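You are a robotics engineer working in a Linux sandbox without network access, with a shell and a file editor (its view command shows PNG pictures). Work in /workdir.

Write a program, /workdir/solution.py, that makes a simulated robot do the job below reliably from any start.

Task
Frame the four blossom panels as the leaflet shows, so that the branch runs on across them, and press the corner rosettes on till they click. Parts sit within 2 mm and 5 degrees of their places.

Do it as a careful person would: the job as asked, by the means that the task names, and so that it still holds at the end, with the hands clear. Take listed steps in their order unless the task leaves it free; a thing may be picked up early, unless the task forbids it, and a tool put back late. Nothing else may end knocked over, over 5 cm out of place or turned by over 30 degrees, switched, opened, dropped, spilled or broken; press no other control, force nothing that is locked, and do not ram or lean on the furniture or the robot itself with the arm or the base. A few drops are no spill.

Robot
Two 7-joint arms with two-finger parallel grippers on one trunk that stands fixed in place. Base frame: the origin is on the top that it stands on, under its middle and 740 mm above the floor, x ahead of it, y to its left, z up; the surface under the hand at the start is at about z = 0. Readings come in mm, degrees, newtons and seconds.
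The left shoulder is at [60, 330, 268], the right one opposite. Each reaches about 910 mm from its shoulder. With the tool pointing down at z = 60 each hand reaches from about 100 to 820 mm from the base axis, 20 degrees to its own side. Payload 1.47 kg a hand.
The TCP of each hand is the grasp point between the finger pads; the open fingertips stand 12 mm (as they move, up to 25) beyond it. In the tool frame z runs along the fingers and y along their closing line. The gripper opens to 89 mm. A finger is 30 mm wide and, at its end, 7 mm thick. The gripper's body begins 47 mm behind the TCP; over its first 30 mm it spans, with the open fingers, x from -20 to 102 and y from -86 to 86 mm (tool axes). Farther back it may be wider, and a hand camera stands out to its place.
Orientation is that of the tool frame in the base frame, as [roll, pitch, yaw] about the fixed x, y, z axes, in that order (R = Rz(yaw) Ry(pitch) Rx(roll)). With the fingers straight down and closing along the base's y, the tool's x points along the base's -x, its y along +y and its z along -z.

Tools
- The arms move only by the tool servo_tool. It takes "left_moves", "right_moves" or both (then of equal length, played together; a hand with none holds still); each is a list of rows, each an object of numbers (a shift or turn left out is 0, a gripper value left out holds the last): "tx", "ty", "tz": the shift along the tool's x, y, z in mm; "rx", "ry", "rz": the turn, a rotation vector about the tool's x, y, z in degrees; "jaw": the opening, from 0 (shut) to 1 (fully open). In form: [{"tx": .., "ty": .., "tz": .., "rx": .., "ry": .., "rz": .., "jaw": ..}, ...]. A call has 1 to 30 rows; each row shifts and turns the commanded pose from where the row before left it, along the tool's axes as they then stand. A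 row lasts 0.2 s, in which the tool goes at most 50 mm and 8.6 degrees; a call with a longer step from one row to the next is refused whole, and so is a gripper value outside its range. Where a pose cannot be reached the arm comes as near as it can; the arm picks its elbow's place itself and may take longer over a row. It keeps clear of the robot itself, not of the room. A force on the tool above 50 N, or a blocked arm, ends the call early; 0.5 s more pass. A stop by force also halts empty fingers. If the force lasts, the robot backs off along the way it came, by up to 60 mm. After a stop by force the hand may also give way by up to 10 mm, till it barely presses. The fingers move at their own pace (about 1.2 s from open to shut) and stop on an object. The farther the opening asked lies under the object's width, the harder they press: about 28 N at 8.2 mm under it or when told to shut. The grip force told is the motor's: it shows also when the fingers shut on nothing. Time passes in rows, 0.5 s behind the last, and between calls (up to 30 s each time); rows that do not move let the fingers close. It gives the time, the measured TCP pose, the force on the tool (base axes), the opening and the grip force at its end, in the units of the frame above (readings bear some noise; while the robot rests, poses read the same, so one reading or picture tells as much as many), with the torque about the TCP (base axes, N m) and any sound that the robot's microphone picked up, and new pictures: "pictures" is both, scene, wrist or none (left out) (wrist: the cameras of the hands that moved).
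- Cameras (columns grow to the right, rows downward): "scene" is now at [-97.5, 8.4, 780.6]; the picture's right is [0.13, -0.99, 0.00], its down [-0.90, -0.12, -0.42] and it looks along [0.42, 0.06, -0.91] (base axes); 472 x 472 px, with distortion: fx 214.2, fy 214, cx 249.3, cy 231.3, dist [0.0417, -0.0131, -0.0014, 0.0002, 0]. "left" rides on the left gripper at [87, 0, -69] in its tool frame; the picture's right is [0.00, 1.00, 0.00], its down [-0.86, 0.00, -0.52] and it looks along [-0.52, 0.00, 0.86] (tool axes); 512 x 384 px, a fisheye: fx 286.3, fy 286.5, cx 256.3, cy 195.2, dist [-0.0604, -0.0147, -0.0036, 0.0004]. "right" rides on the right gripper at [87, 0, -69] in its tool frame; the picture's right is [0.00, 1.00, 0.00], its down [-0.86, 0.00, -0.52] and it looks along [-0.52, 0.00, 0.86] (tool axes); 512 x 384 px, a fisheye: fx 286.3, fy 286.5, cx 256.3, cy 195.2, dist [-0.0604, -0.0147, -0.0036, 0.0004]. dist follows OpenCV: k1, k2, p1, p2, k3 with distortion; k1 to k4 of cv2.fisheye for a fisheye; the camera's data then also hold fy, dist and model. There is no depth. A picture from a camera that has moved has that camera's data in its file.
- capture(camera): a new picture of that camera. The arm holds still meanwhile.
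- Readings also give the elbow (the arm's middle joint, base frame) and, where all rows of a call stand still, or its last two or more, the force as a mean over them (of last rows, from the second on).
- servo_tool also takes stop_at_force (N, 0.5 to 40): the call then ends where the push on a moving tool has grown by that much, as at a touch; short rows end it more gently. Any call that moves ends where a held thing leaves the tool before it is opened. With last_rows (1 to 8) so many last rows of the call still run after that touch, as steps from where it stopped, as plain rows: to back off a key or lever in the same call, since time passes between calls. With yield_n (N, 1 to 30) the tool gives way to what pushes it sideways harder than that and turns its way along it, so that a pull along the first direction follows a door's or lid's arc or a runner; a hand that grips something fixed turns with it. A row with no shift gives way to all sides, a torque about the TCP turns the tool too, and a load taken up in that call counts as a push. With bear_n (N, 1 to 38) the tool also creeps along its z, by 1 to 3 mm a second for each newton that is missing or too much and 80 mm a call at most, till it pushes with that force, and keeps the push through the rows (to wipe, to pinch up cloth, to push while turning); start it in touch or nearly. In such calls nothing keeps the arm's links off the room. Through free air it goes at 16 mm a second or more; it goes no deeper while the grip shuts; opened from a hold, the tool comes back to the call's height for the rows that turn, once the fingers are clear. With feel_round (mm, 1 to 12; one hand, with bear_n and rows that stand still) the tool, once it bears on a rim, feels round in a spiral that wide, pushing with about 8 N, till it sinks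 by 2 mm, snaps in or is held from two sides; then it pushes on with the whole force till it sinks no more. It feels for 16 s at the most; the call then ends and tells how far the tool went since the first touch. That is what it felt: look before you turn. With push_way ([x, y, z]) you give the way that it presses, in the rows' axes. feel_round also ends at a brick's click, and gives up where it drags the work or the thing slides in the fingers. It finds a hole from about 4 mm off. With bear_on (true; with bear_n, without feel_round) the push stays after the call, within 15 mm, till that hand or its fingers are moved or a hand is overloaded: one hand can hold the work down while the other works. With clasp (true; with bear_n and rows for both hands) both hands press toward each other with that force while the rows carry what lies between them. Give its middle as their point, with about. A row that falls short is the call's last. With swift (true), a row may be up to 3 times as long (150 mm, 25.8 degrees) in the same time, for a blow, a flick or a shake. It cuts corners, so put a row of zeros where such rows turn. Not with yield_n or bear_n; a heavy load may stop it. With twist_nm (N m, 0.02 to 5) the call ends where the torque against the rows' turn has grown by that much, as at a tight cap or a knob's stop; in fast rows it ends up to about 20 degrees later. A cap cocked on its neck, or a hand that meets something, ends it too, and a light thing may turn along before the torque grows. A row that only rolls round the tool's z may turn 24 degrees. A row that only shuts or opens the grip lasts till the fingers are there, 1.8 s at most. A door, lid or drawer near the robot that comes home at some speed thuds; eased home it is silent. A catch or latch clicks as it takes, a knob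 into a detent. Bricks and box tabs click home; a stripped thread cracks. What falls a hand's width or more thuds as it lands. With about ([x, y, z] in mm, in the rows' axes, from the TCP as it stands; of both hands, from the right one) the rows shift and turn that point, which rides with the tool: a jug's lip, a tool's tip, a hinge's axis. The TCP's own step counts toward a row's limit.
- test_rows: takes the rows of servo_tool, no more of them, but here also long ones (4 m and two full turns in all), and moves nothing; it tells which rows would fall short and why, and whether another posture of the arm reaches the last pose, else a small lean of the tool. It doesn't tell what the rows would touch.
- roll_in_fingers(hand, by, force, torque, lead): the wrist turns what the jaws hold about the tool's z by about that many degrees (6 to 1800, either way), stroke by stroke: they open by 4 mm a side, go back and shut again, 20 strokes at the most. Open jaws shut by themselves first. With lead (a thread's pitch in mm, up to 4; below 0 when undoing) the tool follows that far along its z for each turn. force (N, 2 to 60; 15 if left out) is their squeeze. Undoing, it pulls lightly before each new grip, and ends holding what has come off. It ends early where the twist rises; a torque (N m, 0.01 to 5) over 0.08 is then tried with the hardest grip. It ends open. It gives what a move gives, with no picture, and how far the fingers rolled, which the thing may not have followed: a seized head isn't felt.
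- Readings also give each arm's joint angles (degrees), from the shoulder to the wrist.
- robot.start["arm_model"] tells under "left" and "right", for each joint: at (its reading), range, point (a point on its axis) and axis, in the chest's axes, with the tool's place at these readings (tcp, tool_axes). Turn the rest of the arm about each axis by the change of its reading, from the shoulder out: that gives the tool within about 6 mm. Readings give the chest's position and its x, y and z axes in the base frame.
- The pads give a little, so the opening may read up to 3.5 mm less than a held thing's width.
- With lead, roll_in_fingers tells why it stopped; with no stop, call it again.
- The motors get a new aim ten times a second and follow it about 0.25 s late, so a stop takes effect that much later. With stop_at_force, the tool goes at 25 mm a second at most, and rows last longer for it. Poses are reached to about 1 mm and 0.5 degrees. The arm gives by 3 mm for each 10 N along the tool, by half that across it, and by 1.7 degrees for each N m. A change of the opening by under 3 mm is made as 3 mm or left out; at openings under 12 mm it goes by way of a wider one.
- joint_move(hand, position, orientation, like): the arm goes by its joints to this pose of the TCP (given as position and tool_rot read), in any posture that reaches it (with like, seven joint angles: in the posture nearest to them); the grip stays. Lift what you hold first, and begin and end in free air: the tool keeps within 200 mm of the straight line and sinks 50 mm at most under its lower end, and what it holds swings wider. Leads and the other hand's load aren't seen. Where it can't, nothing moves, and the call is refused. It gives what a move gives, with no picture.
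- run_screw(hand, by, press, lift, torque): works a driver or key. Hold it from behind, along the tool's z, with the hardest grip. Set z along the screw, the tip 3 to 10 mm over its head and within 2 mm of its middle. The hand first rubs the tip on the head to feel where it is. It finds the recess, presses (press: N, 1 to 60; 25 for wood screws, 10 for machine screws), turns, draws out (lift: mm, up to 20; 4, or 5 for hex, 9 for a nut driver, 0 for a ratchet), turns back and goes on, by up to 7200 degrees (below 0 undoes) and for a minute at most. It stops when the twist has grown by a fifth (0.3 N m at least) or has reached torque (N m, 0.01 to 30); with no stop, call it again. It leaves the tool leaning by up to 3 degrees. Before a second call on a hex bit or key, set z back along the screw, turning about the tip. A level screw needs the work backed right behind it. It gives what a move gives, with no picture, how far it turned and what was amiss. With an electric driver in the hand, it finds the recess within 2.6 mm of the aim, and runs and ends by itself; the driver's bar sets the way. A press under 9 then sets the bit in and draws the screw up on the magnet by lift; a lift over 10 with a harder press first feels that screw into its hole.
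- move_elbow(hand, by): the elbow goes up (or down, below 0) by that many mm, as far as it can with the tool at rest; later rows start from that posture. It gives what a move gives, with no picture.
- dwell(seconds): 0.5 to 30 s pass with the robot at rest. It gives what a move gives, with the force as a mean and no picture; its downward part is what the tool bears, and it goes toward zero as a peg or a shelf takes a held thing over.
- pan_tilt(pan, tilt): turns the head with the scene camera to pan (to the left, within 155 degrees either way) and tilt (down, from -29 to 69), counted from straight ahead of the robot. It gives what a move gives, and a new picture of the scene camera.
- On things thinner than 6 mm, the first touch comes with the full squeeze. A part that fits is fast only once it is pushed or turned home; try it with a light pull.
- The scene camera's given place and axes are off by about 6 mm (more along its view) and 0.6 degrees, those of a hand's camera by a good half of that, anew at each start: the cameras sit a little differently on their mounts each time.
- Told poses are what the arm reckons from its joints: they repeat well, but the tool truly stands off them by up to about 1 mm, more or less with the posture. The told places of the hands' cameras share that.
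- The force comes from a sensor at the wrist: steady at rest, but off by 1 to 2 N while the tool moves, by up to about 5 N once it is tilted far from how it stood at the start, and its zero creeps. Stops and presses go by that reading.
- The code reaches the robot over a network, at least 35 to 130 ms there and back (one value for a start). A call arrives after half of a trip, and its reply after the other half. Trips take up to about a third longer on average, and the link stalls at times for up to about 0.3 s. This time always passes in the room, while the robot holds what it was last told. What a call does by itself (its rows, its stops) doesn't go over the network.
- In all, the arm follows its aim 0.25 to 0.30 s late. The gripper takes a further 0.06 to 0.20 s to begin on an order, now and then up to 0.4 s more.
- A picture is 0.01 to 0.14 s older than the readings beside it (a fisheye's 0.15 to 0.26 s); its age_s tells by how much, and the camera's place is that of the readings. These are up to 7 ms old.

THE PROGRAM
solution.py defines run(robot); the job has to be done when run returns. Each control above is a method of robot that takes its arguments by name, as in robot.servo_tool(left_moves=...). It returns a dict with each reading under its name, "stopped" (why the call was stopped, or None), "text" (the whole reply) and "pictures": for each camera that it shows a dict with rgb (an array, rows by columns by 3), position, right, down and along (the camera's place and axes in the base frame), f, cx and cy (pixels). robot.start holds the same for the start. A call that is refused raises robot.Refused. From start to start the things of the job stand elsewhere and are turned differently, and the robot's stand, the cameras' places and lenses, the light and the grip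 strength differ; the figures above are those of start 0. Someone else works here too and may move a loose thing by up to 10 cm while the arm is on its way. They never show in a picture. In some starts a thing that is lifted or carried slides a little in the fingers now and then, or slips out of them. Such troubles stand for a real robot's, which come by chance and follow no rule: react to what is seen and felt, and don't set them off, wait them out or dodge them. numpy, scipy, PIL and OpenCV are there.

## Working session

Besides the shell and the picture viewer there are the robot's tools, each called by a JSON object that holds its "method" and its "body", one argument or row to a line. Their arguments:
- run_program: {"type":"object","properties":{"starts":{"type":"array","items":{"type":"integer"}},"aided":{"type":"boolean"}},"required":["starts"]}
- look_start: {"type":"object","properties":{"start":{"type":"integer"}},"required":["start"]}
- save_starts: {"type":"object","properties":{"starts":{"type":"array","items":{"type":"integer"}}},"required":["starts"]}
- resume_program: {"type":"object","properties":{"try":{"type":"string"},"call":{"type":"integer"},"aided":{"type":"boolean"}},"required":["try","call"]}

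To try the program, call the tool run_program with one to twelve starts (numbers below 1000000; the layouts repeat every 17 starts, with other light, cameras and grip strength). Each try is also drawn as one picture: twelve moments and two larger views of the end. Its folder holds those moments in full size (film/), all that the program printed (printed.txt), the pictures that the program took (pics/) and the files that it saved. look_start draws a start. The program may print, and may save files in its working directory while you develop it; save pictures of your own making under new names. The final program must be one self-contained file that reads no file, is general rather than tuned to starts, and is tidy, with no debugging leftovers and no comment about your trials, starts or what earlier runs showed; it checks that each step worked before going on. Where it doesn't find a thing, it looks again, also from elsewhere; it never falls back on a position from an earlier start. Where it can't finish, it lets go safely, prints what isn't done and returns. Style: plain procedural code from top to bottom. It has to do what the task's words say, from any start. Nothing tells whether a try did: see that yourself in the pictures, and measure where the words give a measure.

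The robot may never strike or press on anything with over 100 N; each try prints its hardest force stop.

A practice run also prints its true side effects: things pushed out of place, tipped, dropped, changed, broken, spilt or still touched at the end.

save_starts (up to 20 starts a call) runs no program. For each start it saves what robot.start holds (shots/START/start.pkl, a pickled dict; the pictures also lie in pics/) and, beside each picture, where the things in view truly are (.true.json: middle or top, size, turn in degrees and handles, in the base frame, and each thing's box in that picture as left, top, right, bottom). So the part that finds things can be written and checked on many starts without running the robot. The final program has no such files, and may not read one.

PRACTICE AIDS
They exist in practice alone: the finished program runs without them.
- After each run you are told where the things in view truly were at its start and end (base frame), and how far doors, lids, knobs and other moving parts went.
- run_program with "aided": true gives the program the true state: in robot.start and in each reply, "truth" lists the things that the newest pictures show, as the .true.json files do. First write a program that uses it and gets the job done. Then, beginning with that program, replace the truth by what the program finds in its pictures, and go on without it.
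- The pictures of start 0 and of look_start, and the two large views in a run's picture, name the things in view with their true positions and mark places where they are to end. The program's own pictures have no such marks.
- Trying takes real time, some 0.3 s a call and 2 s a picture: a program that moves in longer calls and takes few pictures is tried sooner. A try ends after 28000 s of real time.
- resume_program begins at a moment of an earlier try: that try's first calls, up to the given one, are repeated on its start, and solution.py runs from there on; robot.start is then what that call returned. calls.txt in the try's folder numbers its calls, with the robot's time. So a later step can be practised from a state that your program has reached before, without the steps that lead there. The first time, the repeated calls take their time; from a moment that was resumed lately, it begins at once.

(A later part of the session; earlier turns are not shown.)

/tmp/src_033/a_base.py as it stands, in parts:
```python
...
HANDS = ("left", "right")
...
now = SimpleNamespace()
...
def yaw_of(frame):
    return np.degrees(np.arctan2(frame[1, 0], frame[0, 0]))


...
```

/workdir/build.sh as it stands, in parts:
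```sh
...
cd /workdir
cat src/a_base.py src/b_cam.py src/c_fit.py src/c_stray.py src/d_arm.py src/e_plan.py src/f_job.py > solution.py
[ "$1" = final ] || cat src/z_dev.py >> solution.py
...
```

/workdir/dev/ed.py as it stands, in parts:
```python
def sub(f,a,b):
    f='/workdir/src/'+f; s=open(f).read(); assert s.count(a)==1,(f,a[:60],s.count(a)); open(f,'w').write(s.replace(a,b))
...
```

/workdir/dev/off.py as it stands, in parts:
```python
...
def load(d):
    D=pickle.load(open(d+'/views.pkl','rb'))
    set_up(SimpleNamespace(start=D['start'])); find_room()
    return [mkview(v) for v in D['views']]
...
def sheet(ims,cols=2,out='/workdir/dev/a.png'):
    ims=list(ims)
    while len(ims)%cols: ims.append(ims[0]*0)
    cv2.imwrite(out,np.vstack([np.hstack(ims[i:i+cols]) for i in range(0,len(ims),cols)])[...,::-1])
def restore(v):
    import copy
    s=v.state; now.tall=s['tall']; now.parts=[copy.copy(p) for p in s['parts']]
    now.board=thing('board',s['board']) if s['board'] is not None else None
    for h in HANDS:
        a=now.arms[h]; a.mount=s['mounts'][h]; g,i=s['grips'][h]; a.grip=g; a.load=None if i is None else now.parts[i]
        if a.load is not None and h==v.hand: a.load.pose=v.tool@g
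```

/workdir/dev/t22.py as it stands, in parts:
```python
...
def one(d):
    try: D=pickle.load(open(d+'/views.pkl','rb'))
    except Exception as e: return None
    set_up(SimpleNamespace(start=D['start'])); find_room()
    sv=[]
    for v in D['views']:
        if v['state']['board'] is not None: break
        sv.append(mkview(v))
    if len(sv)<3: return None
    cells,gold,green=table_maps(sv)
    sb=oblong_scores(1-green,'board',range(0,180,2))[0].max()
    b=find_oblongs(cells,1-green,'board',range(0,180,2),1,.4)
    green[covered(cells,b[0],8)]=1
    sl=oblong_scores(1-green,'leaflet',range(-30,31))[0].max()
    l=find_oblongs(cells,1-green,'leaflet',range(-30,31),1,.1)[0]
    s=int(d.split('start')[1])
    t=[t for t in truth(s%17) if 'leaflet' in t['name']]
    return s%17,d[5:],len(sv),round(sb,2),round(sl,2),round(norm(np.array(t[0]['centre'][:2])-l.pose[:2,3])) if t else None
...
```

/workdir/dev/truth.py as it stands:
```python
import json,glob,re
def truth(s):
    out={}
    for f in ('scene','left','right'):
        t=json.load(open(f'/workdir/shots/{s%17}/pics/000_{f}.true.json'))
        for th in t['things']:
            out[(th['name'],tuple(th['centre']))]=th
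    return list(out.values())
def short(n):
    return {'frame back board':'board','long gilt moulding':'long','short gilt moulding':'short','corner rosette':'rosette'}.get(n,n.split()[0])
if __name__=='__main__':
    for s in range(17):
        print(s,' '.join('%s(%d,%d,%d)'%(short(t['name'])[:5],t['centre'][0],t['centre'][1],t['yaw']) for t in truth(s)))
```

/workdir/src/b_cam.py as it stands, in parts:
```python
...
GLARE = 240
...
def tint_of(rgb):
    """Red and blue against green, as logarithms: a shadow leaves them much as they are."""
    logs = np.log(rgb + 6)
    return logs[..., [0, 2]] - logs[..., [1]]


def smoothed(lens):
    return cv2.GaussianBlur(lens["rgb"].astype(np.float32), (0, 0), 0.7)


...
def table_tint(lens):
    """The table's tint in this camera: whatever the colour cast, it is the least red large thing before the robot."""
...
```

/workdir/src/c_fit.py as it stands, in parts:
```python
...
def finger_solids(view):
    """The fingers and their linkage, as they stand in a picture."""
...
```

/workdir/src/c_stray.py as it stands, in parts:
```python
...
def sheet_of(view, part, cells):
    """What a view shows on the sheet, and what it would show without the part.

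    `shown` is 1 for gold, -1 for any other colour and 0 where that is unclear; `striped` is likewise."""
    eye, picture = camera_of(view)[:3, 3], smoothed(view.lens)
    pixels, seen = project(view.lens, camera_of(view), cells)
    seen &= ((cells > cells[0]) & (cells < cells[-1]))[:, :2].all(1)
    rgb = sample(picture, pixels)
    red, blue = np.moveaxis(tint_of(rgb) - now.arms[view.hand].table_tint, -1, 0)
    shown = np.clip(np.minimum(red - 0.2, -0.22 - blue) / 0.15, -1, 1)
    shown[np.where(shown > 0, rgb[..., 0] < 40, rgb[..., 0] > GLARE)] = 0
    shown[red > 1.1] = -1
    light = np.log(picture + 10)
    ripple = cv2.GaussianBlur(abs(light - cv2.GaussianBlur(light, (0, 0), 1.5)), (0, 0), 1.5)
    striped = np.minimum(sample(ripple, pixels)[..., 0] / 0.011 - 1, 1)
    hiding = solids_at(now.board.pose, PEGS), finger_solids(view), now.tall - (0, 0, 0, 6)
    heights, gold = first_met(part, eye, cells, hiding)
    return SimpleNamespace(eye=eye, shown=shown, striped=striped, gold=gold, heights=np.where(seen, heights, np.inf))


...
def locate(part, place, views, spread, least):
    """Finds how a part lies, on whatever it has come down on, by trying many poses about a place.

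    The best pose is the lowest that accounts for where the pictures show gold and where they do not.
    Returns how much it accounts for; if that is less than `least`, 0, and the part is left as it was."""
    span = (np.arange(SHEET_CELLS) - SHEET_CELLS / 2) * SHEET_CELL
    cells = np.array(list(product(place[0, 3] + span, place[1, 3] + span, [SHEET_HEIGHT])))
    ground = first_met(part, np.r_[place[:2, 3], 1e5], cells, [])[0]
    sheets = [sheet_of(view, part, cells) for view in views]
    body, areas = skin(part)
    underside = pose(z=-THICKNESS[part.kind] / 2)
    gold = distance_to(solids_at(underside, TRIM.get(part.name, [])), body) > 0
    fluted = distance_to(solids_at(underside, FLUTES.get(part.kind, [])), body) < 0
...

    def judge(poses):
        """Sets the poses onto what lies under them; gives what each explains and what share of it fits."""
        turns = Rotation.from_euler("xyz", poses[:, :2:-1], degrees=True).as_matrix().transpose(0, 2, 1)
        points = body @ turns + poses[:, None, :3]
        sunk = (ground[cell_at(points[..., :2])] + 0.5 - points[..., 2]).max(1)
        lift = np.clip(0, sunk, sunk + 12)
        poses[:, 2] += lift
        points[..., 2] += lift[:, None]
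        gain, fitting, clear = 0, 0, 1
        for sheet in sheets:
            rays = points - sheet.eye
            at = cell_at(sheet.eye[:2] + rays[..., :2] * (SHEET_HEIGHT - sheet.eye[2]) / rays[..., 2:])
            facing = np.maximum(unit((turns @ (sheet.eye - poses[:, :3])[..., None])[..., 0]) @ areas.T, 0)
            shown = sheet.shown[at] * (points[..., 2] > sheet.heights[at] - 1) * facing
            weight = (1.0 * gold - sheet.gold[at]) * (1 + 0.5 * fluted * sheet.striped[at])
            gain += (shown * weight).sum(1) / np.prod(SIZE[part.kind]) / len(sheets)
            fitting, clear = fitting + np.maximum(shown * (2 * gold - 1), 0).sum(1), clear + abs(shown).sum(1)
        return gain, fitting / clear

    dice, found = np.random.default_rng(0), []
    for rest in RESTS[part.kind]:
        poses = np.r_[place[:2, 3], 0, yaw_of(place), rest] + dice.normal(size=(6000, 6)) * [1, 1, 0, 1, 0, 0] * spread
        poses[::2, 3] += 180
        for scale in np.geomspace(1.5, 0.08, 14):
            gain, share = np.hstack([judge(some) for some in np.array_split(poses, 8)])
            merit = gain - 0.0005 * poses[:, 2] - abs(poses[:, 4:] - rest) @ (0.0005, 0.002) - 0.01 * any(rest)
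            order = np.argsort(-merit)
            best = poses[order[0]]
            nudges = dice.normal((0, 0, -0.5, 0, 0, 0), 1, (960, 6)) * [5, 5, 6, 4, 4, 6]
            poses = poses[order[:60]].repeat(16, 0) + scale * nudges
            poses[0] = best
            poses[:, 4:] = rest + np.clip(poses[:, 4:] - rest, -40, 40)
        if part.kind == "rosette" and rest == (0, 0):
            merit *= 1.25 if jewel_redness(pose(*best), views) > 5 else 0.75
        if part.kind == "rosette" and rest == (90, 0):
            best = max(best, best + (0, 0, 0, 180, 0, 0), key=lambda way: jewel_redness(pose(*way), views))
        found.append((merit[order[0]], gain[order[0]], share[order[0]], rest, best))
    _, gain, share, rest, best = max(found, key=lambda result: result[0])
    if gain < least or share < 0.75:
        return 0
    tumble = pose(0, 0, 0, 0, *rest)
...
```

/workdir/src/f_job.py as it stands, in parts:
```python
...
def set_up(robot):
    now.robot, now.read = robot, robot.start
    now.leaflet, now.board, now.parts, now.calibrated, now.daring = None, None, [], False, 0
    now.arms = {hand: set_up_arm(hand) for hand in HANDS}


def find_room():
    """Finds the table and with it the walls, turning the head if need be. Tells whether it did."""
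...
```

```bash
cd /workdir && grep -vE "no travel|elbow|   fit" runs/049_start184/log.txt | sed -n '/DONE short/,$p' | cut -c1-330 | head -24; echo; grep -E "STRAY|LOCATE|GOLD|TROUBLE|!!|PLAN .* None" runs/049_start225/log.txt | grep -v snap | cut -c1-220
```

```text
  379 v54 DONE short
  379 v54 PLAN short [760.0, 499.0] ('direct', 2.6, 'left', 'gap', 39, 'shift', 14.0, 'pick', [720.0, 15.0, 36.0, 92.0, -0.0], 'put', [253.0, 8.0, 48.0, 18.0, 0.0])
  395 v55   lower 40.0 True [758.6, 512.4, 44.7] F [0.2, -1.1, 3.1] 
  395 v55 TROUBLE the fingers met something above the short
  443 v62 parts [('short', 769.0, 554.0, 0.0, -73), ('rosette', 136.0, -2.0, -0.0, -156), ('rosette', 75.0, -53.0, -0.0, -142), ('rosette', 302.0, -291.0, -0.0, -127), ('rosette', 44.0, -124.0, 0.0, -145)]
  443 v62 PLAN short [769.0, 554.0] None
  443 v62 PLAN short [769.0, 554.0] None
  443 v62 TROUBLE no short found that a hand can take
  486 v69 parts [('short', 770.0, 555.0, -0.0, -74), ('rosette', 75.0, -53.0, -0.0, -123), ('rosette', 136.0, -2.0, -0.0, -136), ('rosette', 44.0, -126.0, -0.0, -157), ('rosette', 301.0, -291.0, -0.0, -130)]
  486 v69 PLAN short [770.0, 555.0] None
  486 v69 PLAN short [770.0, 555.0] None
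  486 v69 TROUBLE no short found that a hand can take
  533 v76 parts [('short', 769.0, 554.0, -0.0, -74), ('rosette', 136.0, -2.0, -0.0, -149), ('rosette', 75.0, -54.0, -0.0, -143), ('rosette', 44.0, -125.0, -0.0, -123), ('rosette', 301.0, -292.0, -0.0, -149)]
  533 v76 PLAN short [769.0, 554.0] None
  533 v76 PLAN short [769.0, 554.0] None
  533 v76 TROUBLE no short found that a hand can take
  575 v83 parts [('short', 769.0, 553.0, 0.0, -73), ('rosette', 135.0, -2.0, -0.0, -116), ('rosette', 75.0, -54.0, -0.0, -144), ('rosette', 44.0, -124.0, 0.0, -153), ('rosette', 301.0, -292.0, -0.0, -124)]
  575 v83 PLAN short [769.0, 553.0] None
  575 v83 PLAN short [769.0, 553.0] None
  575 v83 TROUBLE no short found that a hand can take
  622 v90 parts [('short', 770.0, 554.0, -0.0, -74), ('rosette', 75.0, -53.0, 0.0, -136), ('rosette', 135.0, -2.0, -0.0, -116), ('rosette', 44.0, -126.0, -0.0, -152), ('rosette', 302.0, -292.0, -0.0, -131)]
  622 v90 PLAN short [770.0, 554.0] None
  622 v90 PLAN short [770.0, 554.0] None
  622 v90 TROUBLE no short found that a hand can take

  190 v19   !! right stopped in row 12 (right hand): the held thing left the tool; the commanded pose is now the measured one None [383.6, -291.8, 86.7] 21
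  190 v19 TROUBLE stopped in row 12 (right hand): the held thing left the tool; the commanded pose is now the measured one
  241 v25 LOCATE blue 0.0 (0, 0) [385.6, -290.5, 57.2] [0.4, -0.4, -143.1] 6
  314 v35 GOLD [410.0, -340.0]
  366 v41 LOCATE blue 0.03 (180, 0) [591.8, -108.9, 26.0] [0.3, 11.5, 77.3] 6
  366 v41 PLAN blue [592.0, -109.0] None
  366 v41 STRAY PLAN blue None
  366 v41 PLAN blue [592.0, -109.0] None
  366 v41 STRAY PLAN blue None
  366 v41 TROUBLE no panel found that a hand can take
  440 v47 LOCATE blue 0.0 (180, 0) [591.8, -108.9, 26.0] [0.3, 11.5, 77.3] 6
  511 v57 GOLD [442.5, -330.0]
  568 v63 LOCATE blue 0.07 (0, 90) [576.9, -143.2, 6.9] [0.4, 0.5, 88.4] 6
  568 v63 PLAN blue [577.0, -143.0] None
  568 v63 STRAY PLAN blue None
  568 v63 PLAN blue [577.0, -143.0] None
  568 v63 STRAY PLAN blue None
  568 v63 TROUBLE no panel found that a hand can take
  636 v69 LOCATE blue 0.0 (0, 90) [576.9, -143.2, 6.9] [0.4, 0.5, 88.4] 6
  706 v79 GOLD [445.0, -325.0]
  758 v85 LOCATE blue 0.0 (0, 90) [576.9, -143.2, 6.9] [0.4, 0.5, 88.4] 6
  758 v85 TROUBLE the panel that fell is not to be seen
  825 v91 LOCATE blue 0.0 (0, 90) [576.9, -143.2, 6.9] [0.4, 0.5, 88.4] 6
  897 v101 GOLD [442.5, -325.0]
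  952 v107 LOCATE blue 0.06 (0, 90) [577.7, -138.9, 3.5] [-0.0, 2.2, 87.4] 6
  952 v107 PLAN blue [578.0, -139.0] None
  952 v107 STRAY PLAN blue None
  952 v107 PLAN blue [578.0, -139.0] None
  952 v107 STRAY PLAN blue None
  952 v107 TROUBLE no panel found that a hand can take
 1022 v113 LOCATE blue 0.0 (0, 90) [577.7, -138.9, 3.5] [-0.0, 2.2, 87.4] 6
 1093 v123 GOLD [442.5, -330.0]
 1144 v129 LOCATE blue 0.07 (0, 0) [388.2, -368.1, 2.9] [-2.5, 1.3, -154.3] 6
```

View /workdir/runs/049_start184/film.png

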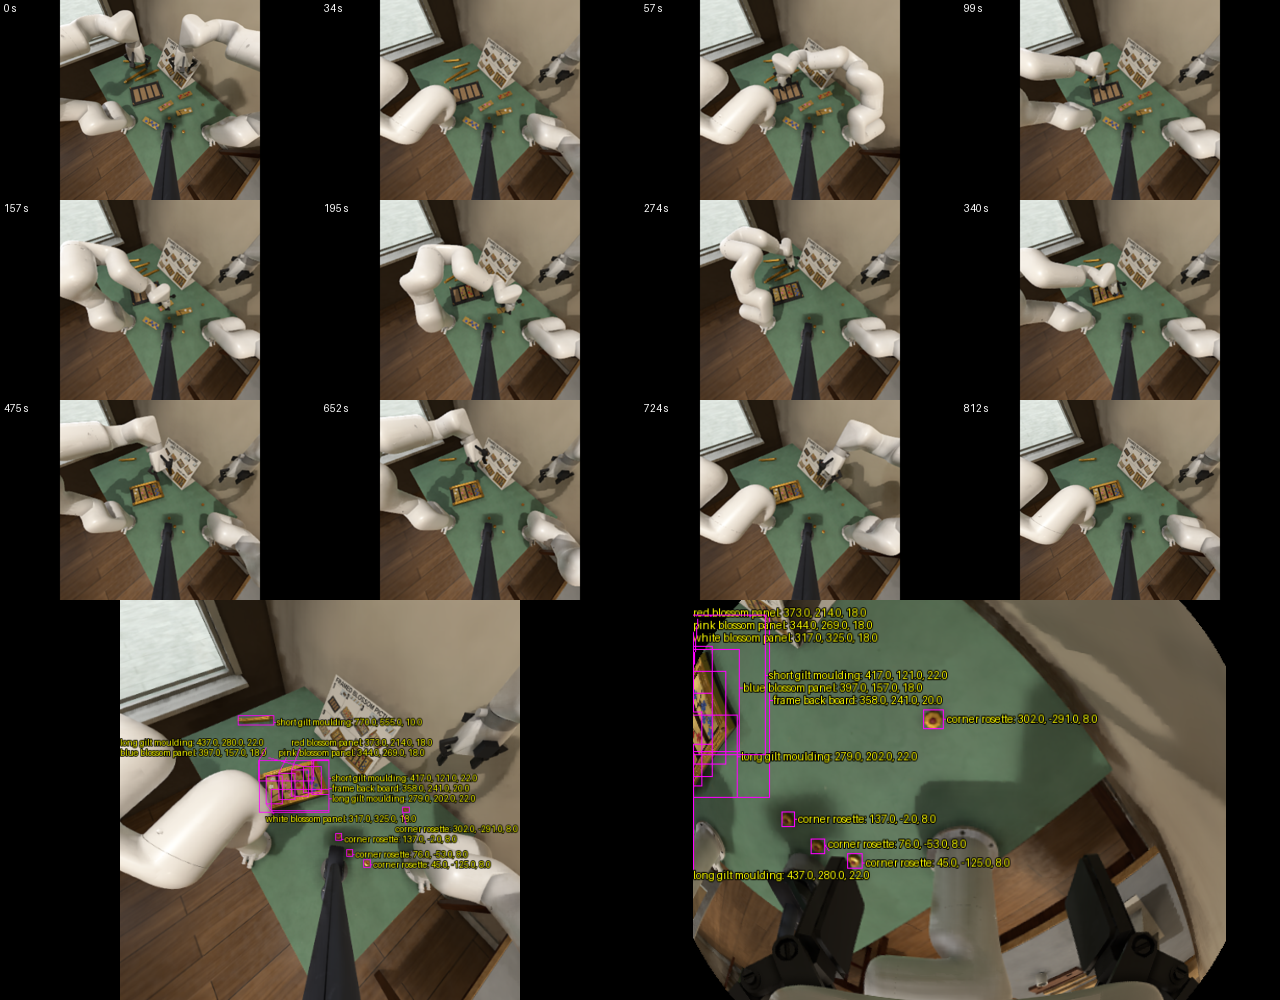

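```bash
cd /workdir && export PYTHONPATH=dev:$PYTHONPATH && cat dev/sim.py; cat dev/all.sh; python3 - <<'E'
from off import *
V=load('runs/049_start225')
ims=[V[i].lens['rgb'] for i in range(36,42)]
cv2.imwrite('dev/a.png',np.vstack([np.hstack(ims[:3]),np.hstack(ims[3:])])[...,::-1])
print([ (v.hand) for v in V[36:42]],[now.arms[h].table_tint for h in HANDS])
E
grep -E "parts" runs/049_start225/log.txt | cut -c1-200
```

```text
"""kinematic stand-in for planner tests: no vision, no contact"""
from off import *
import copy
def jit(s): return pickle.load(open(f'/workdir/shots/{s%17}/start.pkl','rb'))
class Fake:
    Refused=RuntimeError
    def __init__(s,st): s.start=st; s.q={h:np.array(st[h+'_joint angles'],float) for h in HANDS}; s.gap={h:89. for h in HANDS}; s.t=0; s.aim={}; s.bad=0
    def reply(s):
        r=dict(stopped=None,text='',clock=s.t,heard='snap'); r['chest position']=s.start['chest position']
        for h in HANDS:
            T=s.aim.get(h,now.arms[h].aim); r[h+'_position']=T[:3,3].copy(); r[h+'_tool_rot']=Rotation.from_matrix(T[:3,:3]).as_euler('xyz',degrees=True)
            r[h+'_joint angles']=s.q[h]; r[h+'_finger_gap']=s.gap[h]; r[h+'_ft_force']=[0,0,0]
        return r
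    def servo_tool(s,**k):
        h=[h for h in HANDS if h+'_moves' in k][0]; T=s.aim.get(h,now.arms[h].aim)
        for r in k[h+'_moves']:
            T=T@from_step(np.array([r.get(n,0.) for n in ('tx','ty','tz','rx','ry','rz')])); s.t+=.2
            tr=joints_along(h,s.q[h],[T])
            if tr is None: s.bad+=1; LOG.append(("bad",h,s.q[h].round(),0,to_polar(h,T).round(),[0],"bad")) if s.bad==1 else 0
            else: s.q[h]=tr[0]
            if now.arms[h].load is not None and now.arms[h].grip is not None: s.top=max(getattr(s,'top',0),(T@now.arms[h].grip)[2,3]); s.high=getattr(s,'high',0)+((T@now.arms[h].grip)[2,3]>75)
            if 'jaw' in r: s.gap[h]=r['jaw']*89 if r['jaw']>0 or not s.closing else s.closing
        s.aim[h]=T; s.t+=.5
        return s.reply()
    def test_rows(s,**k): return dict(text='ok')
    def joint_move(s,hand,position,orientation,like):
        s.q[hand]=np.array(like); return s.reply()
    def move_elbow(s,hand,by):
        T=s.aim.get(hand,now.arms[hand].aim); q=s.q[hand]
        for i in range(120):
            tool,pts,ax=arm_at(hand,q); J=np.c_[np.cross(ax,tool[:3,3]-pts)/300,ax]; n=np.linalg.svd(J.T)[2][-1]
            rise=np.cross(ax[:3],pts[3]-pts[:3])[:,2]@n[:3]
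            if abs(rise)<3: break
            tr=joints_along(hand,q+n*np.clip(rise/4,-3,3),[T])
            if tr is None: break
            q=tr[0]
        s.q[hand]=q
        return s.reply()
def setup(s,rng=None):
    st=jit(s); R=Fake(st); R.closing=0; set_up(R); find_room()
    things=[]
    for t in truth(s):
        n,c,yaw=true_pose(t)
        kind='panel' if n in BLOSSOMS else n
        things.append(thing(kind,pose(c[0],c[1],0,yaw),n))
    now.board=[t for t in things if t.kind=='board'][0]
    if now.board.pose[:3,1]@now.table[:3,1]<0: now.board.pose=now.board.pose@pose(yaw=180)
    now.leaflet=leaflet_solid([t for t in things if t.kind=='leaflet'][0].pose); now.tall=np.vstack([now.tall,now.leaflet])
    now.parts=[t for t in things if t.kind in COUNT]
    return R
LOG=[]
def patch():
    S.look=lambda h: SimpleNamespace(hand=h,tool=tool_pose(h),gap=finger_gap(h))
    S.fit=lambda *a,**k: 1.0
    S.fit_loose=lambda *a,**k: 1.0; S.visible_edges=lambda *a:(np.ones(30),)
    S.name_panel=lambda *a: 1.0
    S.find_board=S.find_parts=S.calibrate=lambda *a: None
    tk=S.take
    def take(part,plan):
        now.robot.closing=SIZE[part.kind][1]
        a,b=to_polar(plan.hand,part.pose@plan.grasp),to_polar(plan.hand,plan.target@plan.grasp)
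        LOG.append((part.name,part.pose[:2,3].round(),plan.hand,plan.gap,a[:5].round(),b[:5].round(),'relay' if plan.target[2,3]<5 else ''))
        if len(LOG)>30: raise KeyError('loop')
        r=tk(part,plan); now.robot.closing=0
        if not r: LOG[-1]=LOG[-1][:-1]+(LOG[-1][-1]+" REDO "+str(joint_angles(plan.hand).round()),)
        return r
    S.take=take
    pr=S.press; S.press=lambda p,f:(p[2],pr(p,f)[1])
    S.off_seat=lambda *a:(0,0)
if __name__=='__main__':
    patch()
    for s in map(int,sys.argv[1:]):
        R=setup(s); LOG.clear(); t=time.time(); msg=''
        try:
            for h in HANDS: rise_to(h,330)
            nv=len(survey(0)),len(close_views(now.board.pose,0))
            for kind,count in COUNT.items():
                while len(seated(kind))<count: advance(kind)
        except (Trouble,KeyError) as e: msg='FAIL %r'%e
        print(s,nv,'cpu %.0f sim %.0f bad %d'%(time.time()-t,R.t,R.bad),'top %.0f high rows %d'%(R.top,R.high),msg)
        for l in LOG[:8 if 'loop' in msg else 30] + (LOG[-2:] if 'loop' in msg else []):
            if l[-1] or abs(l[4][4])>5 or max(l[4][0],l[5][0])>640: print('    ',*l)
(python3 dev/sim.py 0 1 2 3 4 5 6 7 8 > /tmp/a.txt 2>&1 &  python3 dev/sim.py 9 10 11 12 13 14 15 16 > /tmp/b.txt 2>&1; wait); cat /tmp/a.txt /tmp/b.txt
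['right', 'right', 'right', 'left', 'left', 'left'] [array([-0.19, -0.31]), array([-0.15, -0.3 ])]
  115 v15 parts [('long', 401.0, 115.0, 0.0, 1), ('long', 379.0, 163.0, 0.0, -2), ('red', 285.0, -576.0, 0.0, -14), ('white', 652.0, -334.0, -0.0, -58), ('pink', 169.0, -242.0, 0.0, -86), ('blue', 89.
 1219 v139 parts [('long', 379.0, 163.0, 0.0, -2), ('long', 401.0, 114.0, 0.0, 1), ('red', 285.0, -576.0, 1.0, -14), ('white', 652.0, -334.0, -0.0, -57), ('pink', 168.0, -241.0, 0.0, -85), ('blue', 39
```

View /workdir/dev/a.png

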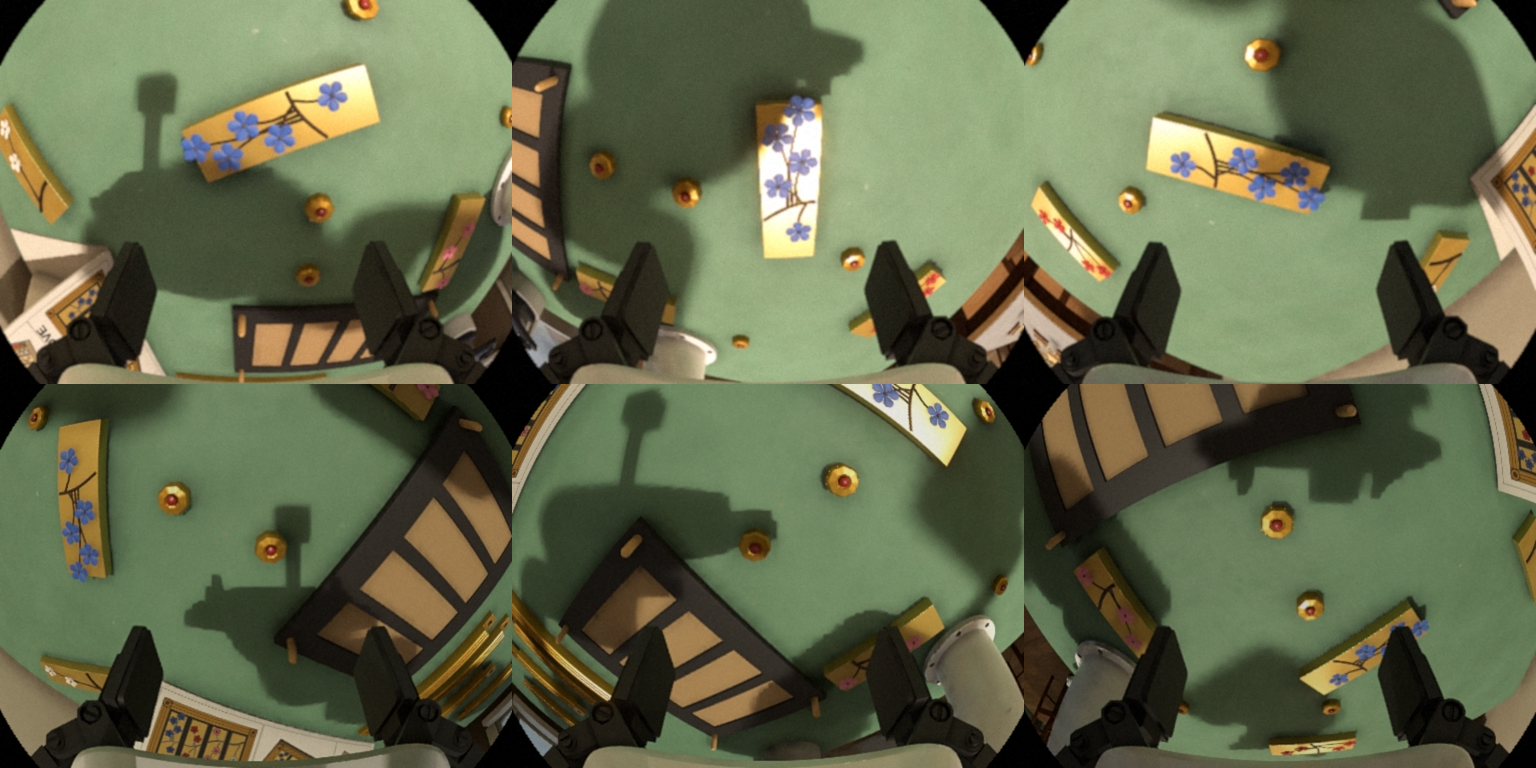

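```bash
cd /workdir && export PYTHONPATH=dev:$PYTHONPATH && cat dev/lc.py dev/mkcases.py | head -90; ls dev/cases | wc -l; sed -n '/^def restore/,/^def /p' dev/off.py
```

```text
# compare logged LOCATE results with truth (no re-run)
from off import *
import re,ast
for run in sys.argv[1:]:
    d=glob.glob('runs/%s*'%run)[0]; D=pickle.load(open(d+'/views.pkl','rb'))['views']; prev=None
    for line in open(d+'/log.txt'):
        if 'TROUBLE' in line:
            t=line.split('TROUBLE')[1].strip()[-46:]
            if t!=prev: print('   T',line.split()[1],t)
            prev=t
        m=re.search(r'v(\d+) LOCATE (\w+) (\w+) (\[.*?\]) (\[.*?\]) (\[.*?\]) (\d+)$',line)
        if not m: continue
        prev=None
        last,name,n=int(m[1]),m[2],int(m[7]); views=D[last-n+1:last+1]; xyz,e=ast.literal_eval(m[5]),ast.literal_eval(m[6])
        parts=views[-1]['state']['parts']; known=[q for q in parts if not q.astray]
        T={tuple(t['centre']):t for v in views for t in v['read'].get('truth',[]) if short(t['name'])==name}
        T=[t for t in T.values() if all(norm(np.array(t['centre'][:2])-q.pose[:2,3])>7 or q.name!=name for q in known)]
        c=carried(pose(*xyz,e[2],e[1],e[0]),[0,0,{'rosette':7.5}.get(name,9.5)])
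        s='v%d %s %s %s rp %s'%(last,name,m[3][0],m[4],np.round(e[:2]))
        if T:
            t=T[0]; _,tc,yaw=true_pose(t); per=45 if name=='rosette' else 180
            s+=' err %s yaw %.0f tilt %s z %s'%((c-tc).round(),(e[2]-yaw+per/2)%per-per/2,t['tilt'],t['foot_top_z'])
        print(s)
# extracts the locate cases of runs into dev/cases/*.pkl
from off import *
import re,os
os.makedirs('dev/cases',exist_ok=True)
for run in sys.argv[1:]:
    d=glob.glob('runs/%s*'%run)[0]; D=pickle.load(open(d+'/views.pkl','rb'))
    for line in open(d+'/log.txt'):
        m=re.search(r'v(\d+) LOCATE (\w+) (\S+) .* (\d+)$',line)
        if m:
            last,n=int(m[1]),int(m[4]); tints={}
            for v in D['views'][:12]:
                if v['hand'] not in tints: tints[v['hand']]=table_tint(tint_of(smoothed(v['lens'])))
            pickle.dump(dict(start=D['start'],views=D['views'][last-n+1:last+1],tints=tints),open('dev/cases/%s_%s_%s_%03d.pkl'%(m[2] if m[2] not in BLOSSOMS else 'panel',run[:3],run[-3:],last),'wb'))
139
def restore(v):
    import copy
    s=v.state; now.tall=s['tall']; now.parts=[copy.copy(p) for p in s['parts']]
    now.board=thing('board',s['board']) if s['board'] is not None else None
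    for h in HANDS:
        a=now.arms[h]; a.mount=s['mounts'][h]; g,i=s['grips'][h]; a.grip=g; a.load=None if i is None else now.parts[i]
        if a.load is not None and h==v.hand: a.load.pose=v.tool@g
```

```bash
cd /workdir && export PYTHONPATH=dev:$PYTHONPATH && cat dev/loc.py; ls dev/cases | cut -d_ -f1 | sort | uniq -c; python3 - <<'E'
from off import *
V=load('runs/049_start225'); restore(V[41]); part=[p for p in now.parts if p.astray][0]
tiles=[]
for i in (36,37,38,39):
    v=V[i]; rgb=smoothed(v.lens)
    red,blue=np.moveaxis(tint_of(rgb)-now.arms[v.hand].table_tint,-1,0)
    shown=np.clip(np.minimum(red-0.2,-0.22-blue)/0.15,-1,1)
    shown[np.where(shown>0,rgb[...,0]<40,rgb[...,0]>GLARE)]=0
    shown[red>1.1]=-1
    tiles.append(np.uint8(127+127*shown))
cv2.imwrite('dev/a.png',np.vstack([np.hstack(tiles[:2]),np.hstack(tiles[2:])]))
v=V[36]
for p in [(360,100),(340,120),(310,95),(215,165),(300,120)]:
    c=smoothed(v.lens)[p[1],p[0]]; print(p,c,tint_of(c)-now.arms['right'].table_tint)
v=V[38]
for p in [(135,140),(150,135),(200,150),(280,170)]:
    c=smoothed(v.lens)[p[1],p[0]]; print(p,c,tint_of(c)-now.arms['right'].table_tint)
v=V[39]
for p in [(90,60),(95,100),(100,170)]:
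    c=smoothed(v.lens)[p[1],p[0]]; print(p,c,tint_of(c)-now.arms['left'].table_tint)
E
```

```text
# usage: loc.py GLOB : re-runs locate on saved cases and compares with the truth
from off import *
def case(f):
    D=pickle.load(open(f,'rb')); set_up(SimpleNamespace(start=D['start']))
    for h in HANDS: now.arms[h].table_tint=D['tints'][h]
    views=[mkview(v) for v in D['views']]; restore(views[-1]); p=strays()[0]
    fit(now.board,views,BOARD_NEARBY,12); known=[q for q in now.parts if q is not p]
    T={tuple(t['centre']):t for v in views for t in v.read.get('truth',[]) if short(t['name'])==p.name}
    T=[t for t in T.values() if all(norm(np.array(t['centre'][:2])-q.pose[:2,3])>7 or q.name!=p.name for q in known)]
    return p,views,min(T,key=lambda t:norm(np.array(t['centre'][:2])-p.pose[:2,3])) if T else None
if __name__=='__main__':
  for f in sorted(f for g in sys.argv[1:] for f in glob.glob('dev/cases/%s*'%g)):
    p,views,t=case(f); p.rest=(0,0); t0=time.time(); ok=locate(p,p.pose,views,55,0.015); P=p.pose@pose(z=THICKNESS[p.kind]/2)@pose(0,0,0,0,*p.rest); c=carried(P,[0,0,{'rosette':2,'panel':1.4}.get(p.kind,0)])
    tilt=np.degrees(np.arccos(P[2,2]))
    s='%s %s %s %.0fs'%(f[10:-4],'ok' if ok else 'NO',round(ok,2),time.time()-t0)
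    if t: s+=' err %s tilt %.0f true %s z0 %.0f %s'%((c-t['centre']).round(),tilt,t['tilt'],t['foot_top_z'][0],'<<<' if abs(tilt-t['tilt'])>45 else '')
    print(s,getattr(now,'dbg2',''),flush=True)
     26 long
     18 panel
     77 rosette
     18 short
(360, 100) [254.17 243.85 153.01] [ 0.19 -0.15]
(340, 120) [254.96 213.2  111.4 ] [ 0.32 -0.32]
(310, 95) [254.97 246.24 153.98] [ 0.18 -0.16]
(215, 165) [118.13  83.86  44.02] [ 0.47 -0.29]
(300, 120) [130.51  98.11  51.22] [ 0.42 -0.3 ]
(135, 140) [254.98 254.44 194.35] [0.15 0.04]
(150, 135) [253.5  253.31 208.08] [0.15 0.11]
(200, 150) [253.09 228.53 130.76] [ 0.25 -0.24]
(280, 170) [53.28 57.79 85.61] [0.08 0.66]
(90, 60) [180.32 139.72  61.25] [ 0.44 -0.46]
(95, 100) [176.96 137.52  61.6 ] [ 0.43 -0.44]
(100, 170) [129.51 101.63  52.79] [ 0.42 -0.29]
```

View /workdir/dev/a.png

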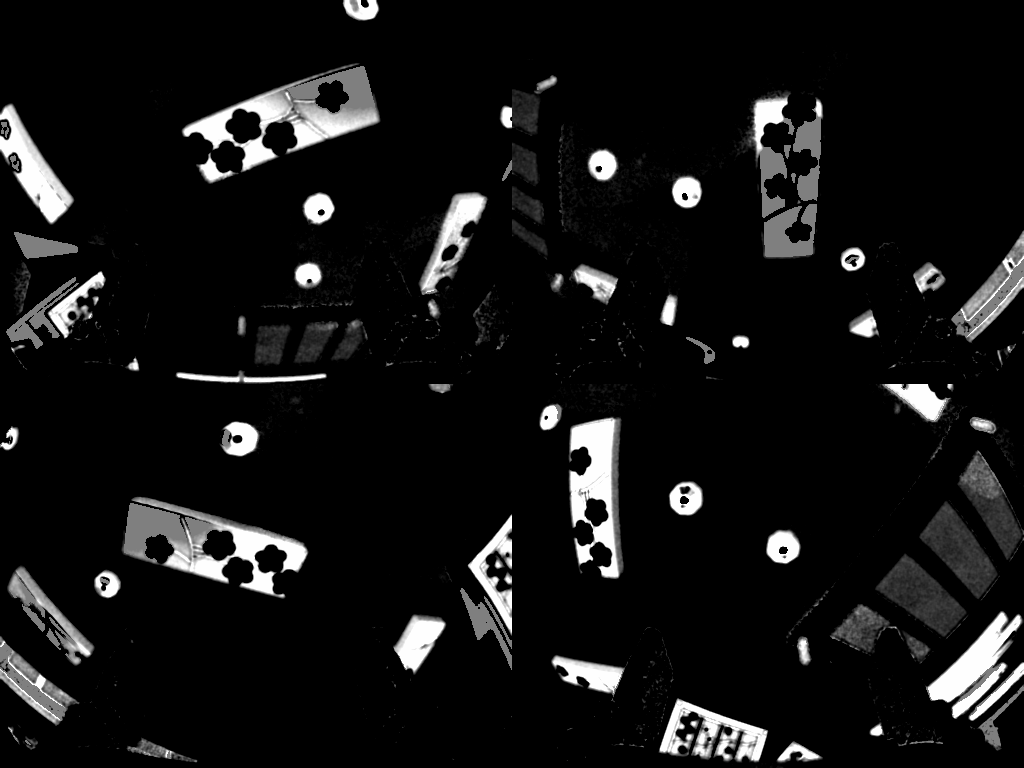

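```bash
cd /workdir && export PYTHONPATH=dev:$PYTHONPATH && python3 - <<'E'
import re
s=open('dev/mkcases.py').read()
s=s.replace("""            for v in D['views'][:12]:
                if v['hand'] not in tints: tints[v['hand']]=table_tint(tint_of(smoothed(v['lens'])))
""","")
open('dev/mkcases.py','w').write(s)
s=open('dev/loc.py').read()
s=s.replace("set_up(SimpleNamespace(start=D['start']))\n    for h in HANDS: now.arms[h].table_tint=D['tints'][h]","set_up(SimpleNamespace(start=D['start'])); find_room()")
s=s.replace("    if t: s+=","    s+=' %s %s'%(p.rest,np.r_[c,yaw_of(p.pose)].round())\n    if t: s+=")
open('dev/loc.py','w').write(s)
E
python3 dev/mkcases.py 049_start221 049_start223 049_start225 049_start226 049_start228 049_start229 046_start7793; ls dev/cases | grep -E "049|046" | tr '\n' ' '; for i in 047 053 063 069 085 091 107 113; do rm -f dev/cases/panel_049_225_$i.pkl; done; ls dev/cases/panel_046* | tail -n +3 | xargs rm; (python3 dev/loc.py panel long short > /tmp/l0a.txt 2>&1 & python3 dev/loc.py rosette > /tmp/l0b.txt 2>&1; wait); grep panel /tmp/l0a.txt | cut -c1-150; grep -E "NO|<<<" /tmp/l0a.txt /tmp/l0b.txt | grep -v panel | cut -c1-150
```

```text
long_049_223_056.pkl panel_046_793_019.pkl panel_046_793_025.pkl panel_046_793_041.pkl panel_046_793_047.pkl panel_046_793_053.pkl panel_046_793_059.pkl panel_046_793_065.pkl panel_046_793_071.pkl panel_046_793_077.pkl panel_046_793_083.pkl panel_046_793_089.pkl panel_046_793_095.pkl panel_046_793_101.pkl panel_046_793_107.pkl panel_046_793_113.pkl panel_046_793_119.pkl panel_049_221_035.pkl panel_049_221_041.pkl panel_049_225_025.pkl panel_049_225_041.pkl panel_049_225_047.pkl panel_049_225_063.pkl panel_049_225_069.pkl panel_049_225_085.pkl panel_049_225_091.pkl panel_049_225_107.pkl panel_049_225_113.pkl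 panel_049_225_129.pkl panel_049_228_029.pkl panel_049_228_035.pkl panel_049_229_023.pkl panel_049_229_029.pkl panel_049_229_045.pkl panel_049_229_074.pkl panel_049_229_091.pkl panel_049_229_115.pkl rosette_030_160_046.pkl rosette_030_161_049.pkl rosette_030_162_049.pkl rosette_049_221_153.pkl short_049_221_102.pkl short_049_221_105.pkl short_049_226_073.pkl short_049_226_079.pkl 
Still running in the background as job /tmp/bash_jobs.1000/d6927847b4a0 (pid 14302).
```

```bash
cd /workdir; wc -l /tmp/l0a.txt /tmp/l0b.txt; grep panel /tmp/l0a.txt | cut -c1-150; grep -E "NO|<<<" /tmp/l0a.txt /tmp/l0b.txt | grep -v panel | cut -c1-150; top -bn1 | head -12 | tail -6; echo $OMP_NUM_THREADS
```

```text
   59 /tmp/l0a.txt
   70 /tmp/l0b.txt
  129 total
panel_020_120_023 ok 0.54 27s (0, 0) [343. 161.  22.  13.] err [-1. -0.  1.] tilt 0 true 0 z0 12  
panel_020_120_066 ok 0.58 26s (0, 0) [329. 175.  24.  -8.] err [-0.  0. -2.] tilt 6 true 22 z0 9  
panel_020_120_081 ok 0.44 26s (0, 0) [276. 239.  23.  -5.] err [0. 2. 2.] tilt 0 true 0 z0 12  
panel_020_120_087 ok 0.42 25s (0, 0) [276. 238.  22.  -6.] err [-0.  0.  1.] tilt 0 true 0 z0 12  
panel_020_122_023 ok 0.63 28s (0, 0) [362. -41.  22. 115.] err [ 1. -1.  1.] tilt 0 true 0 z0 12  
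panel_020_122_044 ok 0.65 23s (0, 0) [260.  51.  23.  83.] err [ 1. -2.  2.] tilt 0 true 0 z0 12  
panel_020_122_059 ok 0.53 25s (0, 0) [406. -54.  24.  76.] err [2. 4. 3.] tilt 2 true 0 z0 12  
panel_020_122_065 ok 0.54 23s (0, 0) [406. -62.  24.  77.] err [2. 4. 3.] tilt 1 true 0 z0 12  
panel_020_127_023 ok 0.48 25s (0, 0) [392. -91.  22.  -9.] err [ 3. -1.  1.] tilt 1 true 0 z0 12  
panel_020_127_045 ok 0.61 24s (0, 0) [180. -34.  10. -74.] err [-0.  1.  1.] tilt 0 true 0 z0 0  
panel_020_127_063 ok 0.88 24s (180, 0) [301. -58.  19.   0.] err [ 0.  0. -2.] tilt 179 true 173 z0 8  
panel_020_127_096 ok 0.86 23s (180, 0) [338. -74.  17.   2.] err [-0.  0. -2.] tilt 179 true 180 z0 9  
panel_020_127_117 ok 0.57 23s (0, 0) [326.  -5.  31.  23.] err [-1. -1.  1.] tilt 6 true 8 z0 12  
panel_028_145_028 ok 0.6 24s (0, 0) [ 296.   24.   10. -175.] err [ 1. -0.  1.] tilt 0 true 0 z0 0  
panel_028_147_043 ok 0.48 24s (0, 0) [ 327. -127.   21.   -2.] err [ 3. -1.  3.] tilt 5 true 0 z0 9  
panel_029_150_051 ok 0.37 19s (0, 0) [ 72. 128.  11.  67.] err [2. 2. 2.] tilt 1 true 0 z0 0  
panel_031_167_020 ok 0.53 21s (0, 0) [346. -81.  10. 121.] err [ 1. -1.  1.] tilt 1 true 0 z0 0  
panel_031_178_034 ok 0.65 22s (0, 0) [ 173.  -67.   10. -118.] err [ 2. -1.  1.] tilt 0 true 0 z0 0  
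    p,views,t=case(f); p.rest=(0,0); t0=time.time(); ok=locate(p,p.pose,views,55,0.015); P=p.pose@pose(z=THICKNESS[p.kind]/2)@pose(0,0,0,0,*p.rest); c
/tmp/l0a.txt:long_020_120_102 ok 0.8 31s (0, 0) [455. 154.  20. 109.] err [-1. -0.  0.] tilt 3 true 99 z0 -1 <<< 
  PID USER      PR  NI    VIRT    RES    SHR S  %CPU  %MEM     TIME+ COMMAND
14325 agent     20   0  625968 170248  49992 R 193.5   4.2  23:17.27 python3.13
  441 root      20   0   29560  22432   5064 S   5.0   0.5   4:21.71 python3.13
    1 root      10 -10   67156  14468  10076 S   0.0   0.4   4:11.59 process_a+
    2 root      20   0       0      0      0 S   0.0   0.0   0:00.01 kthreadd
    3 root      20   0       0      0      0 S   0.0   0.0   0:00.00 pool_work+
```

```bash
cd /workdir && export PYTHONPATH=dev:$PYTHONPATH OMP_NUM_THREADS=1 OPENBLAS_NUM_THREADS=1 && tail -3 /tmp/l0a.txt | cut -c1-200; rm dev/cases/panel_046*; python3 dev/loc.py panel_049 2>&1 | cut -c1-150 | tee /tmp/l0c.txt
```

```text
    mount=CAMERA_MOUNT, table_tint=table_tint(now.robot.start["pictures"][hand]),
                                              ~~~~~~~~~~~~~~~~~~~~~~~~~~~^^^^^^
KeyError: 'right'
panel_049_221_035 ok 0.35 17s (0, 0) [335. -94.  17.  -7.] 
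panel_049_221_041 ok 0.46 18s (0, 0) [ 335. -153.   10.  -30.] 
panel_049_225_025 NO 0 18s (0, 0) [ 386. -290.   66. -143.] 
panel_049_225_041 ok 0.12 18s (0, 0) [ 390. -368.   10. -155.] 
panel_049_225_129 NO 0 17s (0, 0) [ 578. -139.   13.   87.] 
panel_049_228_029 ok 0.63 15s (0, 0) [ 230. -213.   24.   60.] 
panel_049_228_035 ok 0.62 15s (0, 0) [373.   3.  12. 150.] 
panel_049_229_023 ok 0.5 16s (0, 0) [ 339. -160.   23.  -22.] 
panel_049_229_029 ok 0.2 15s (0, 0) [ 437. -514.   11.  -30.] 
panel_049_229_045 ok 0.23 15s (0, 0) [ 437. -513.   10.  -29.] 
panel_049_229_074 ok 0.42 16s (0, 0) [ 115.  -10.   11. -128.] 
panel_049_229_091 ok 0.4 16s (0, 0) [ 584. -395.   10.  -15.] 
panel_049_229_115 ok 0.54 15s (0, 0) [ 148.  -17.   10. -109.] 
```

```bash
cd /workdir && export PYTHONPATH=dev:$PYTHONPATH OMP_NUM_THREADS=1 OPENBLAS_NUM_THREADS=1 && cat > /tmp/e4.py <<'E'
from ed import *
sub('c_stray.py','''    def judge(poses):''','''    def judge(poses, strictness):''')
sub('c_stray.py','''            shown = sheet.shown[at] * (points''','''            shown = np.maximum(sheet.shown[at], -strictness) * (points''')
sub('c_stray.py','''np.hstack([judge(some) for some''','''np.hstack([judge(some, 0.3 / scale) for some''')
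sub('c_stray.py','''            poses[0] = best
''','''            poses[0] = best
            poses[1::8, 3] += 180
''')
sub('c_stray.py','''finger_solids(view), now.tall - (0, 0, 0, 6)''','''finger_solids(view), now.tall - (0, 0, 0, 6), now.leaflet - (0, 0, 0, 20)''')
sub('c_stray.py','''    The best pose is the lowest that accounts for where the pictures show gold and where they do not.
''','''    The best pose is the lowest that accounts for where the pictures show gold and where they do not;
    the first rounds are lenient about the latter, so that a rough guess already does better than none.
''')
E
python3 /tmp/e4.py && ./build.sh && sed -i 's/s=v.state; now.tall=s\[.tall.\];/s=v.state; now.tall=s["tall"]; now.leaflet=now.tall[-1:];/' dev/off.py && (python3 dev/loc.py panel_049 panel_03 > /tmp/l1a.txt 2>&1 & python3 dev/loc.py panel_02 > /tmp/l1b.txt 2>&1; wait); cat /tmp/l1b.txt /tmp/l1a.txt | cut -c1-150; grep -E "NO|<<<" /tmp/l0b.txt | cut -c1-150
```

```text
panel_020_120_023 ok 0.54 15s (0, 0) [343. 161.  22.  13.] err [-1. -0.  1.] tilt 0 true 0 z0 12  
panel_020_120_066 ok 0.58 15s (0, 0) [328. 176.  22.  -8.] err [-1.  1. -4.] tilt 8 true 22 z0 9  
panel_020_120_081 ok 0.44 16s (0, 0) [277. 239.  23.  -5.] err [1. 2. 2.] tilt 0 true 0 z0 12  
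panel_020_120_087 ok 0.42 18s (0, 0) [275. 239.  22.  -6.] err [-1.  1.  1.] tilt 0 true 0 z0 12  
panel_020_122_023 ok 0.63 18s (0, 0) [362. -41.  23. 115.] err [ 1. -1.  2.] tilt 1 true 0 z0 12  
panel_020_122_044 ok 0.65 16s (0, 0) [259.  50.  23.  83.] err [ 0. -3.  2.] tilt 0 true 0 z0 12  
panel_020_122_059 ok 0.53 16s (0, 0) [406. -54.  24.  76.] err [2. 4. 3.] tilt 1 true 0 z0 12  
panel_020_122_065 ok 0.53 16s (0, 0) [406. -62.  24.  77.] err [2. 4. 3.] tilt 1 true 0 z0 12  
panel_020_127_023 ok 0.48 15s (0, 0) [392. -90.  23. -10.] err [ 3. -0.  2.] tilt 1 true 0 z0 12  
panel_020_127_045 ok 0.6 16s (0, 0) [180. -34.  10. -74.] err [-0.  1.  1.] tilt 0 true 0 z0 0  
panel_020_127_063 ok 0.88 16s (180, 0) [302. -58.  19.  -0.] err [ 1.  0. -2.] tilt 180 true 173 z0 8  
panel_020_127_096 ok 0.86 15s (180, 0) [338. -74.  17.   2.] err [ 0.  0. -2.] tilt 179 true 180 z0 9  
panel_020_127_117 ok 0.57 15s (0, 0) [326.  -5.  31.  23.] err [-1. -1.  1.] tilt 7 true 8 z0 12  
panel_028_145_028 ok 0.6 15s (0, 0) [ 296.   24.   10. -175.] err [ 1. -0.  1.] tilt 0 true 0 z0 0  
panel_028_147_043 ok 0.48 16s (0, 0) [ 327. -127.   21.   -1.] err [ 3. -1.  3.] tilt 3 true 0 z0 9  
panel_029_150_051 ok 0.38 13s (0, 0) [ 72. 128.  11.  67.] err [2. 2. 2.] tilt 1 true 0 z0 0  
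panel_031_167_020 ok 0.54 15s (0, 0) [346. -81.  10. 121.] err [ 1. -1.  1.] tilt 1 true 0 z0 0  
panel_031_178_034 ok 0.65 15s (0, 0) [ 173.  -67.   10. -119.] err [ 2. -1.  1.] tilt 0 true 0 z0 0  
panel_049_221_035 ok 0.36 16s (0, 0) [336. -94.  17.  -7.] 
panel_049_221_041 ok 0.46 16s (0, 0) [ 335. -153.   10.  -30.] 
panel_049_225_025 NO 0 17s (0, 0) [ 386. -290.   66. -143.] 
panel_049_225_041 ok 0.12 17s (0, 0) [ 390. -368.   11. -155.] 
panel_049_225_129 NO 0 16s (0, 0) [ 578. -139.   13.   87.] 
panel_049_228_029 ok 0.63 16s (0, 0) [ 231. -213.   23.   60.] 
panel_049_228_035 ok 0.62 16s (0, 0) [373.   3.  12. 150.] 
panel_049_229_023 ok 0.5 15s (0, 0) [ 338. -160.   22.  -22.] 
panel_049_229_029 ok 0.2 16s (0, 0) [ 438. -514.   11.  -30.] 
panel_049_229_045 ok 0.23 16s (0, 0) [ 438. -513.   11.  -29.] 
panel_049_229_074 ok 0.42 15s (0, 0) [ 115.  -10.   11. -128.] 
panel_049_229_091 ok 0.4 15s (0, 0) [ 584. -394.   11.  -15.] 
panel_049_229_115 ok 0.54 14s (0, 0) [ 147.  -17.   11. -109.] 
rosette_031_172_078 ok 0.67 7s (160, 0) [ 162. -338.    4.  161.] err [-2. -0. -4.] tilt 160 true 0 z0 0 <<< 
```

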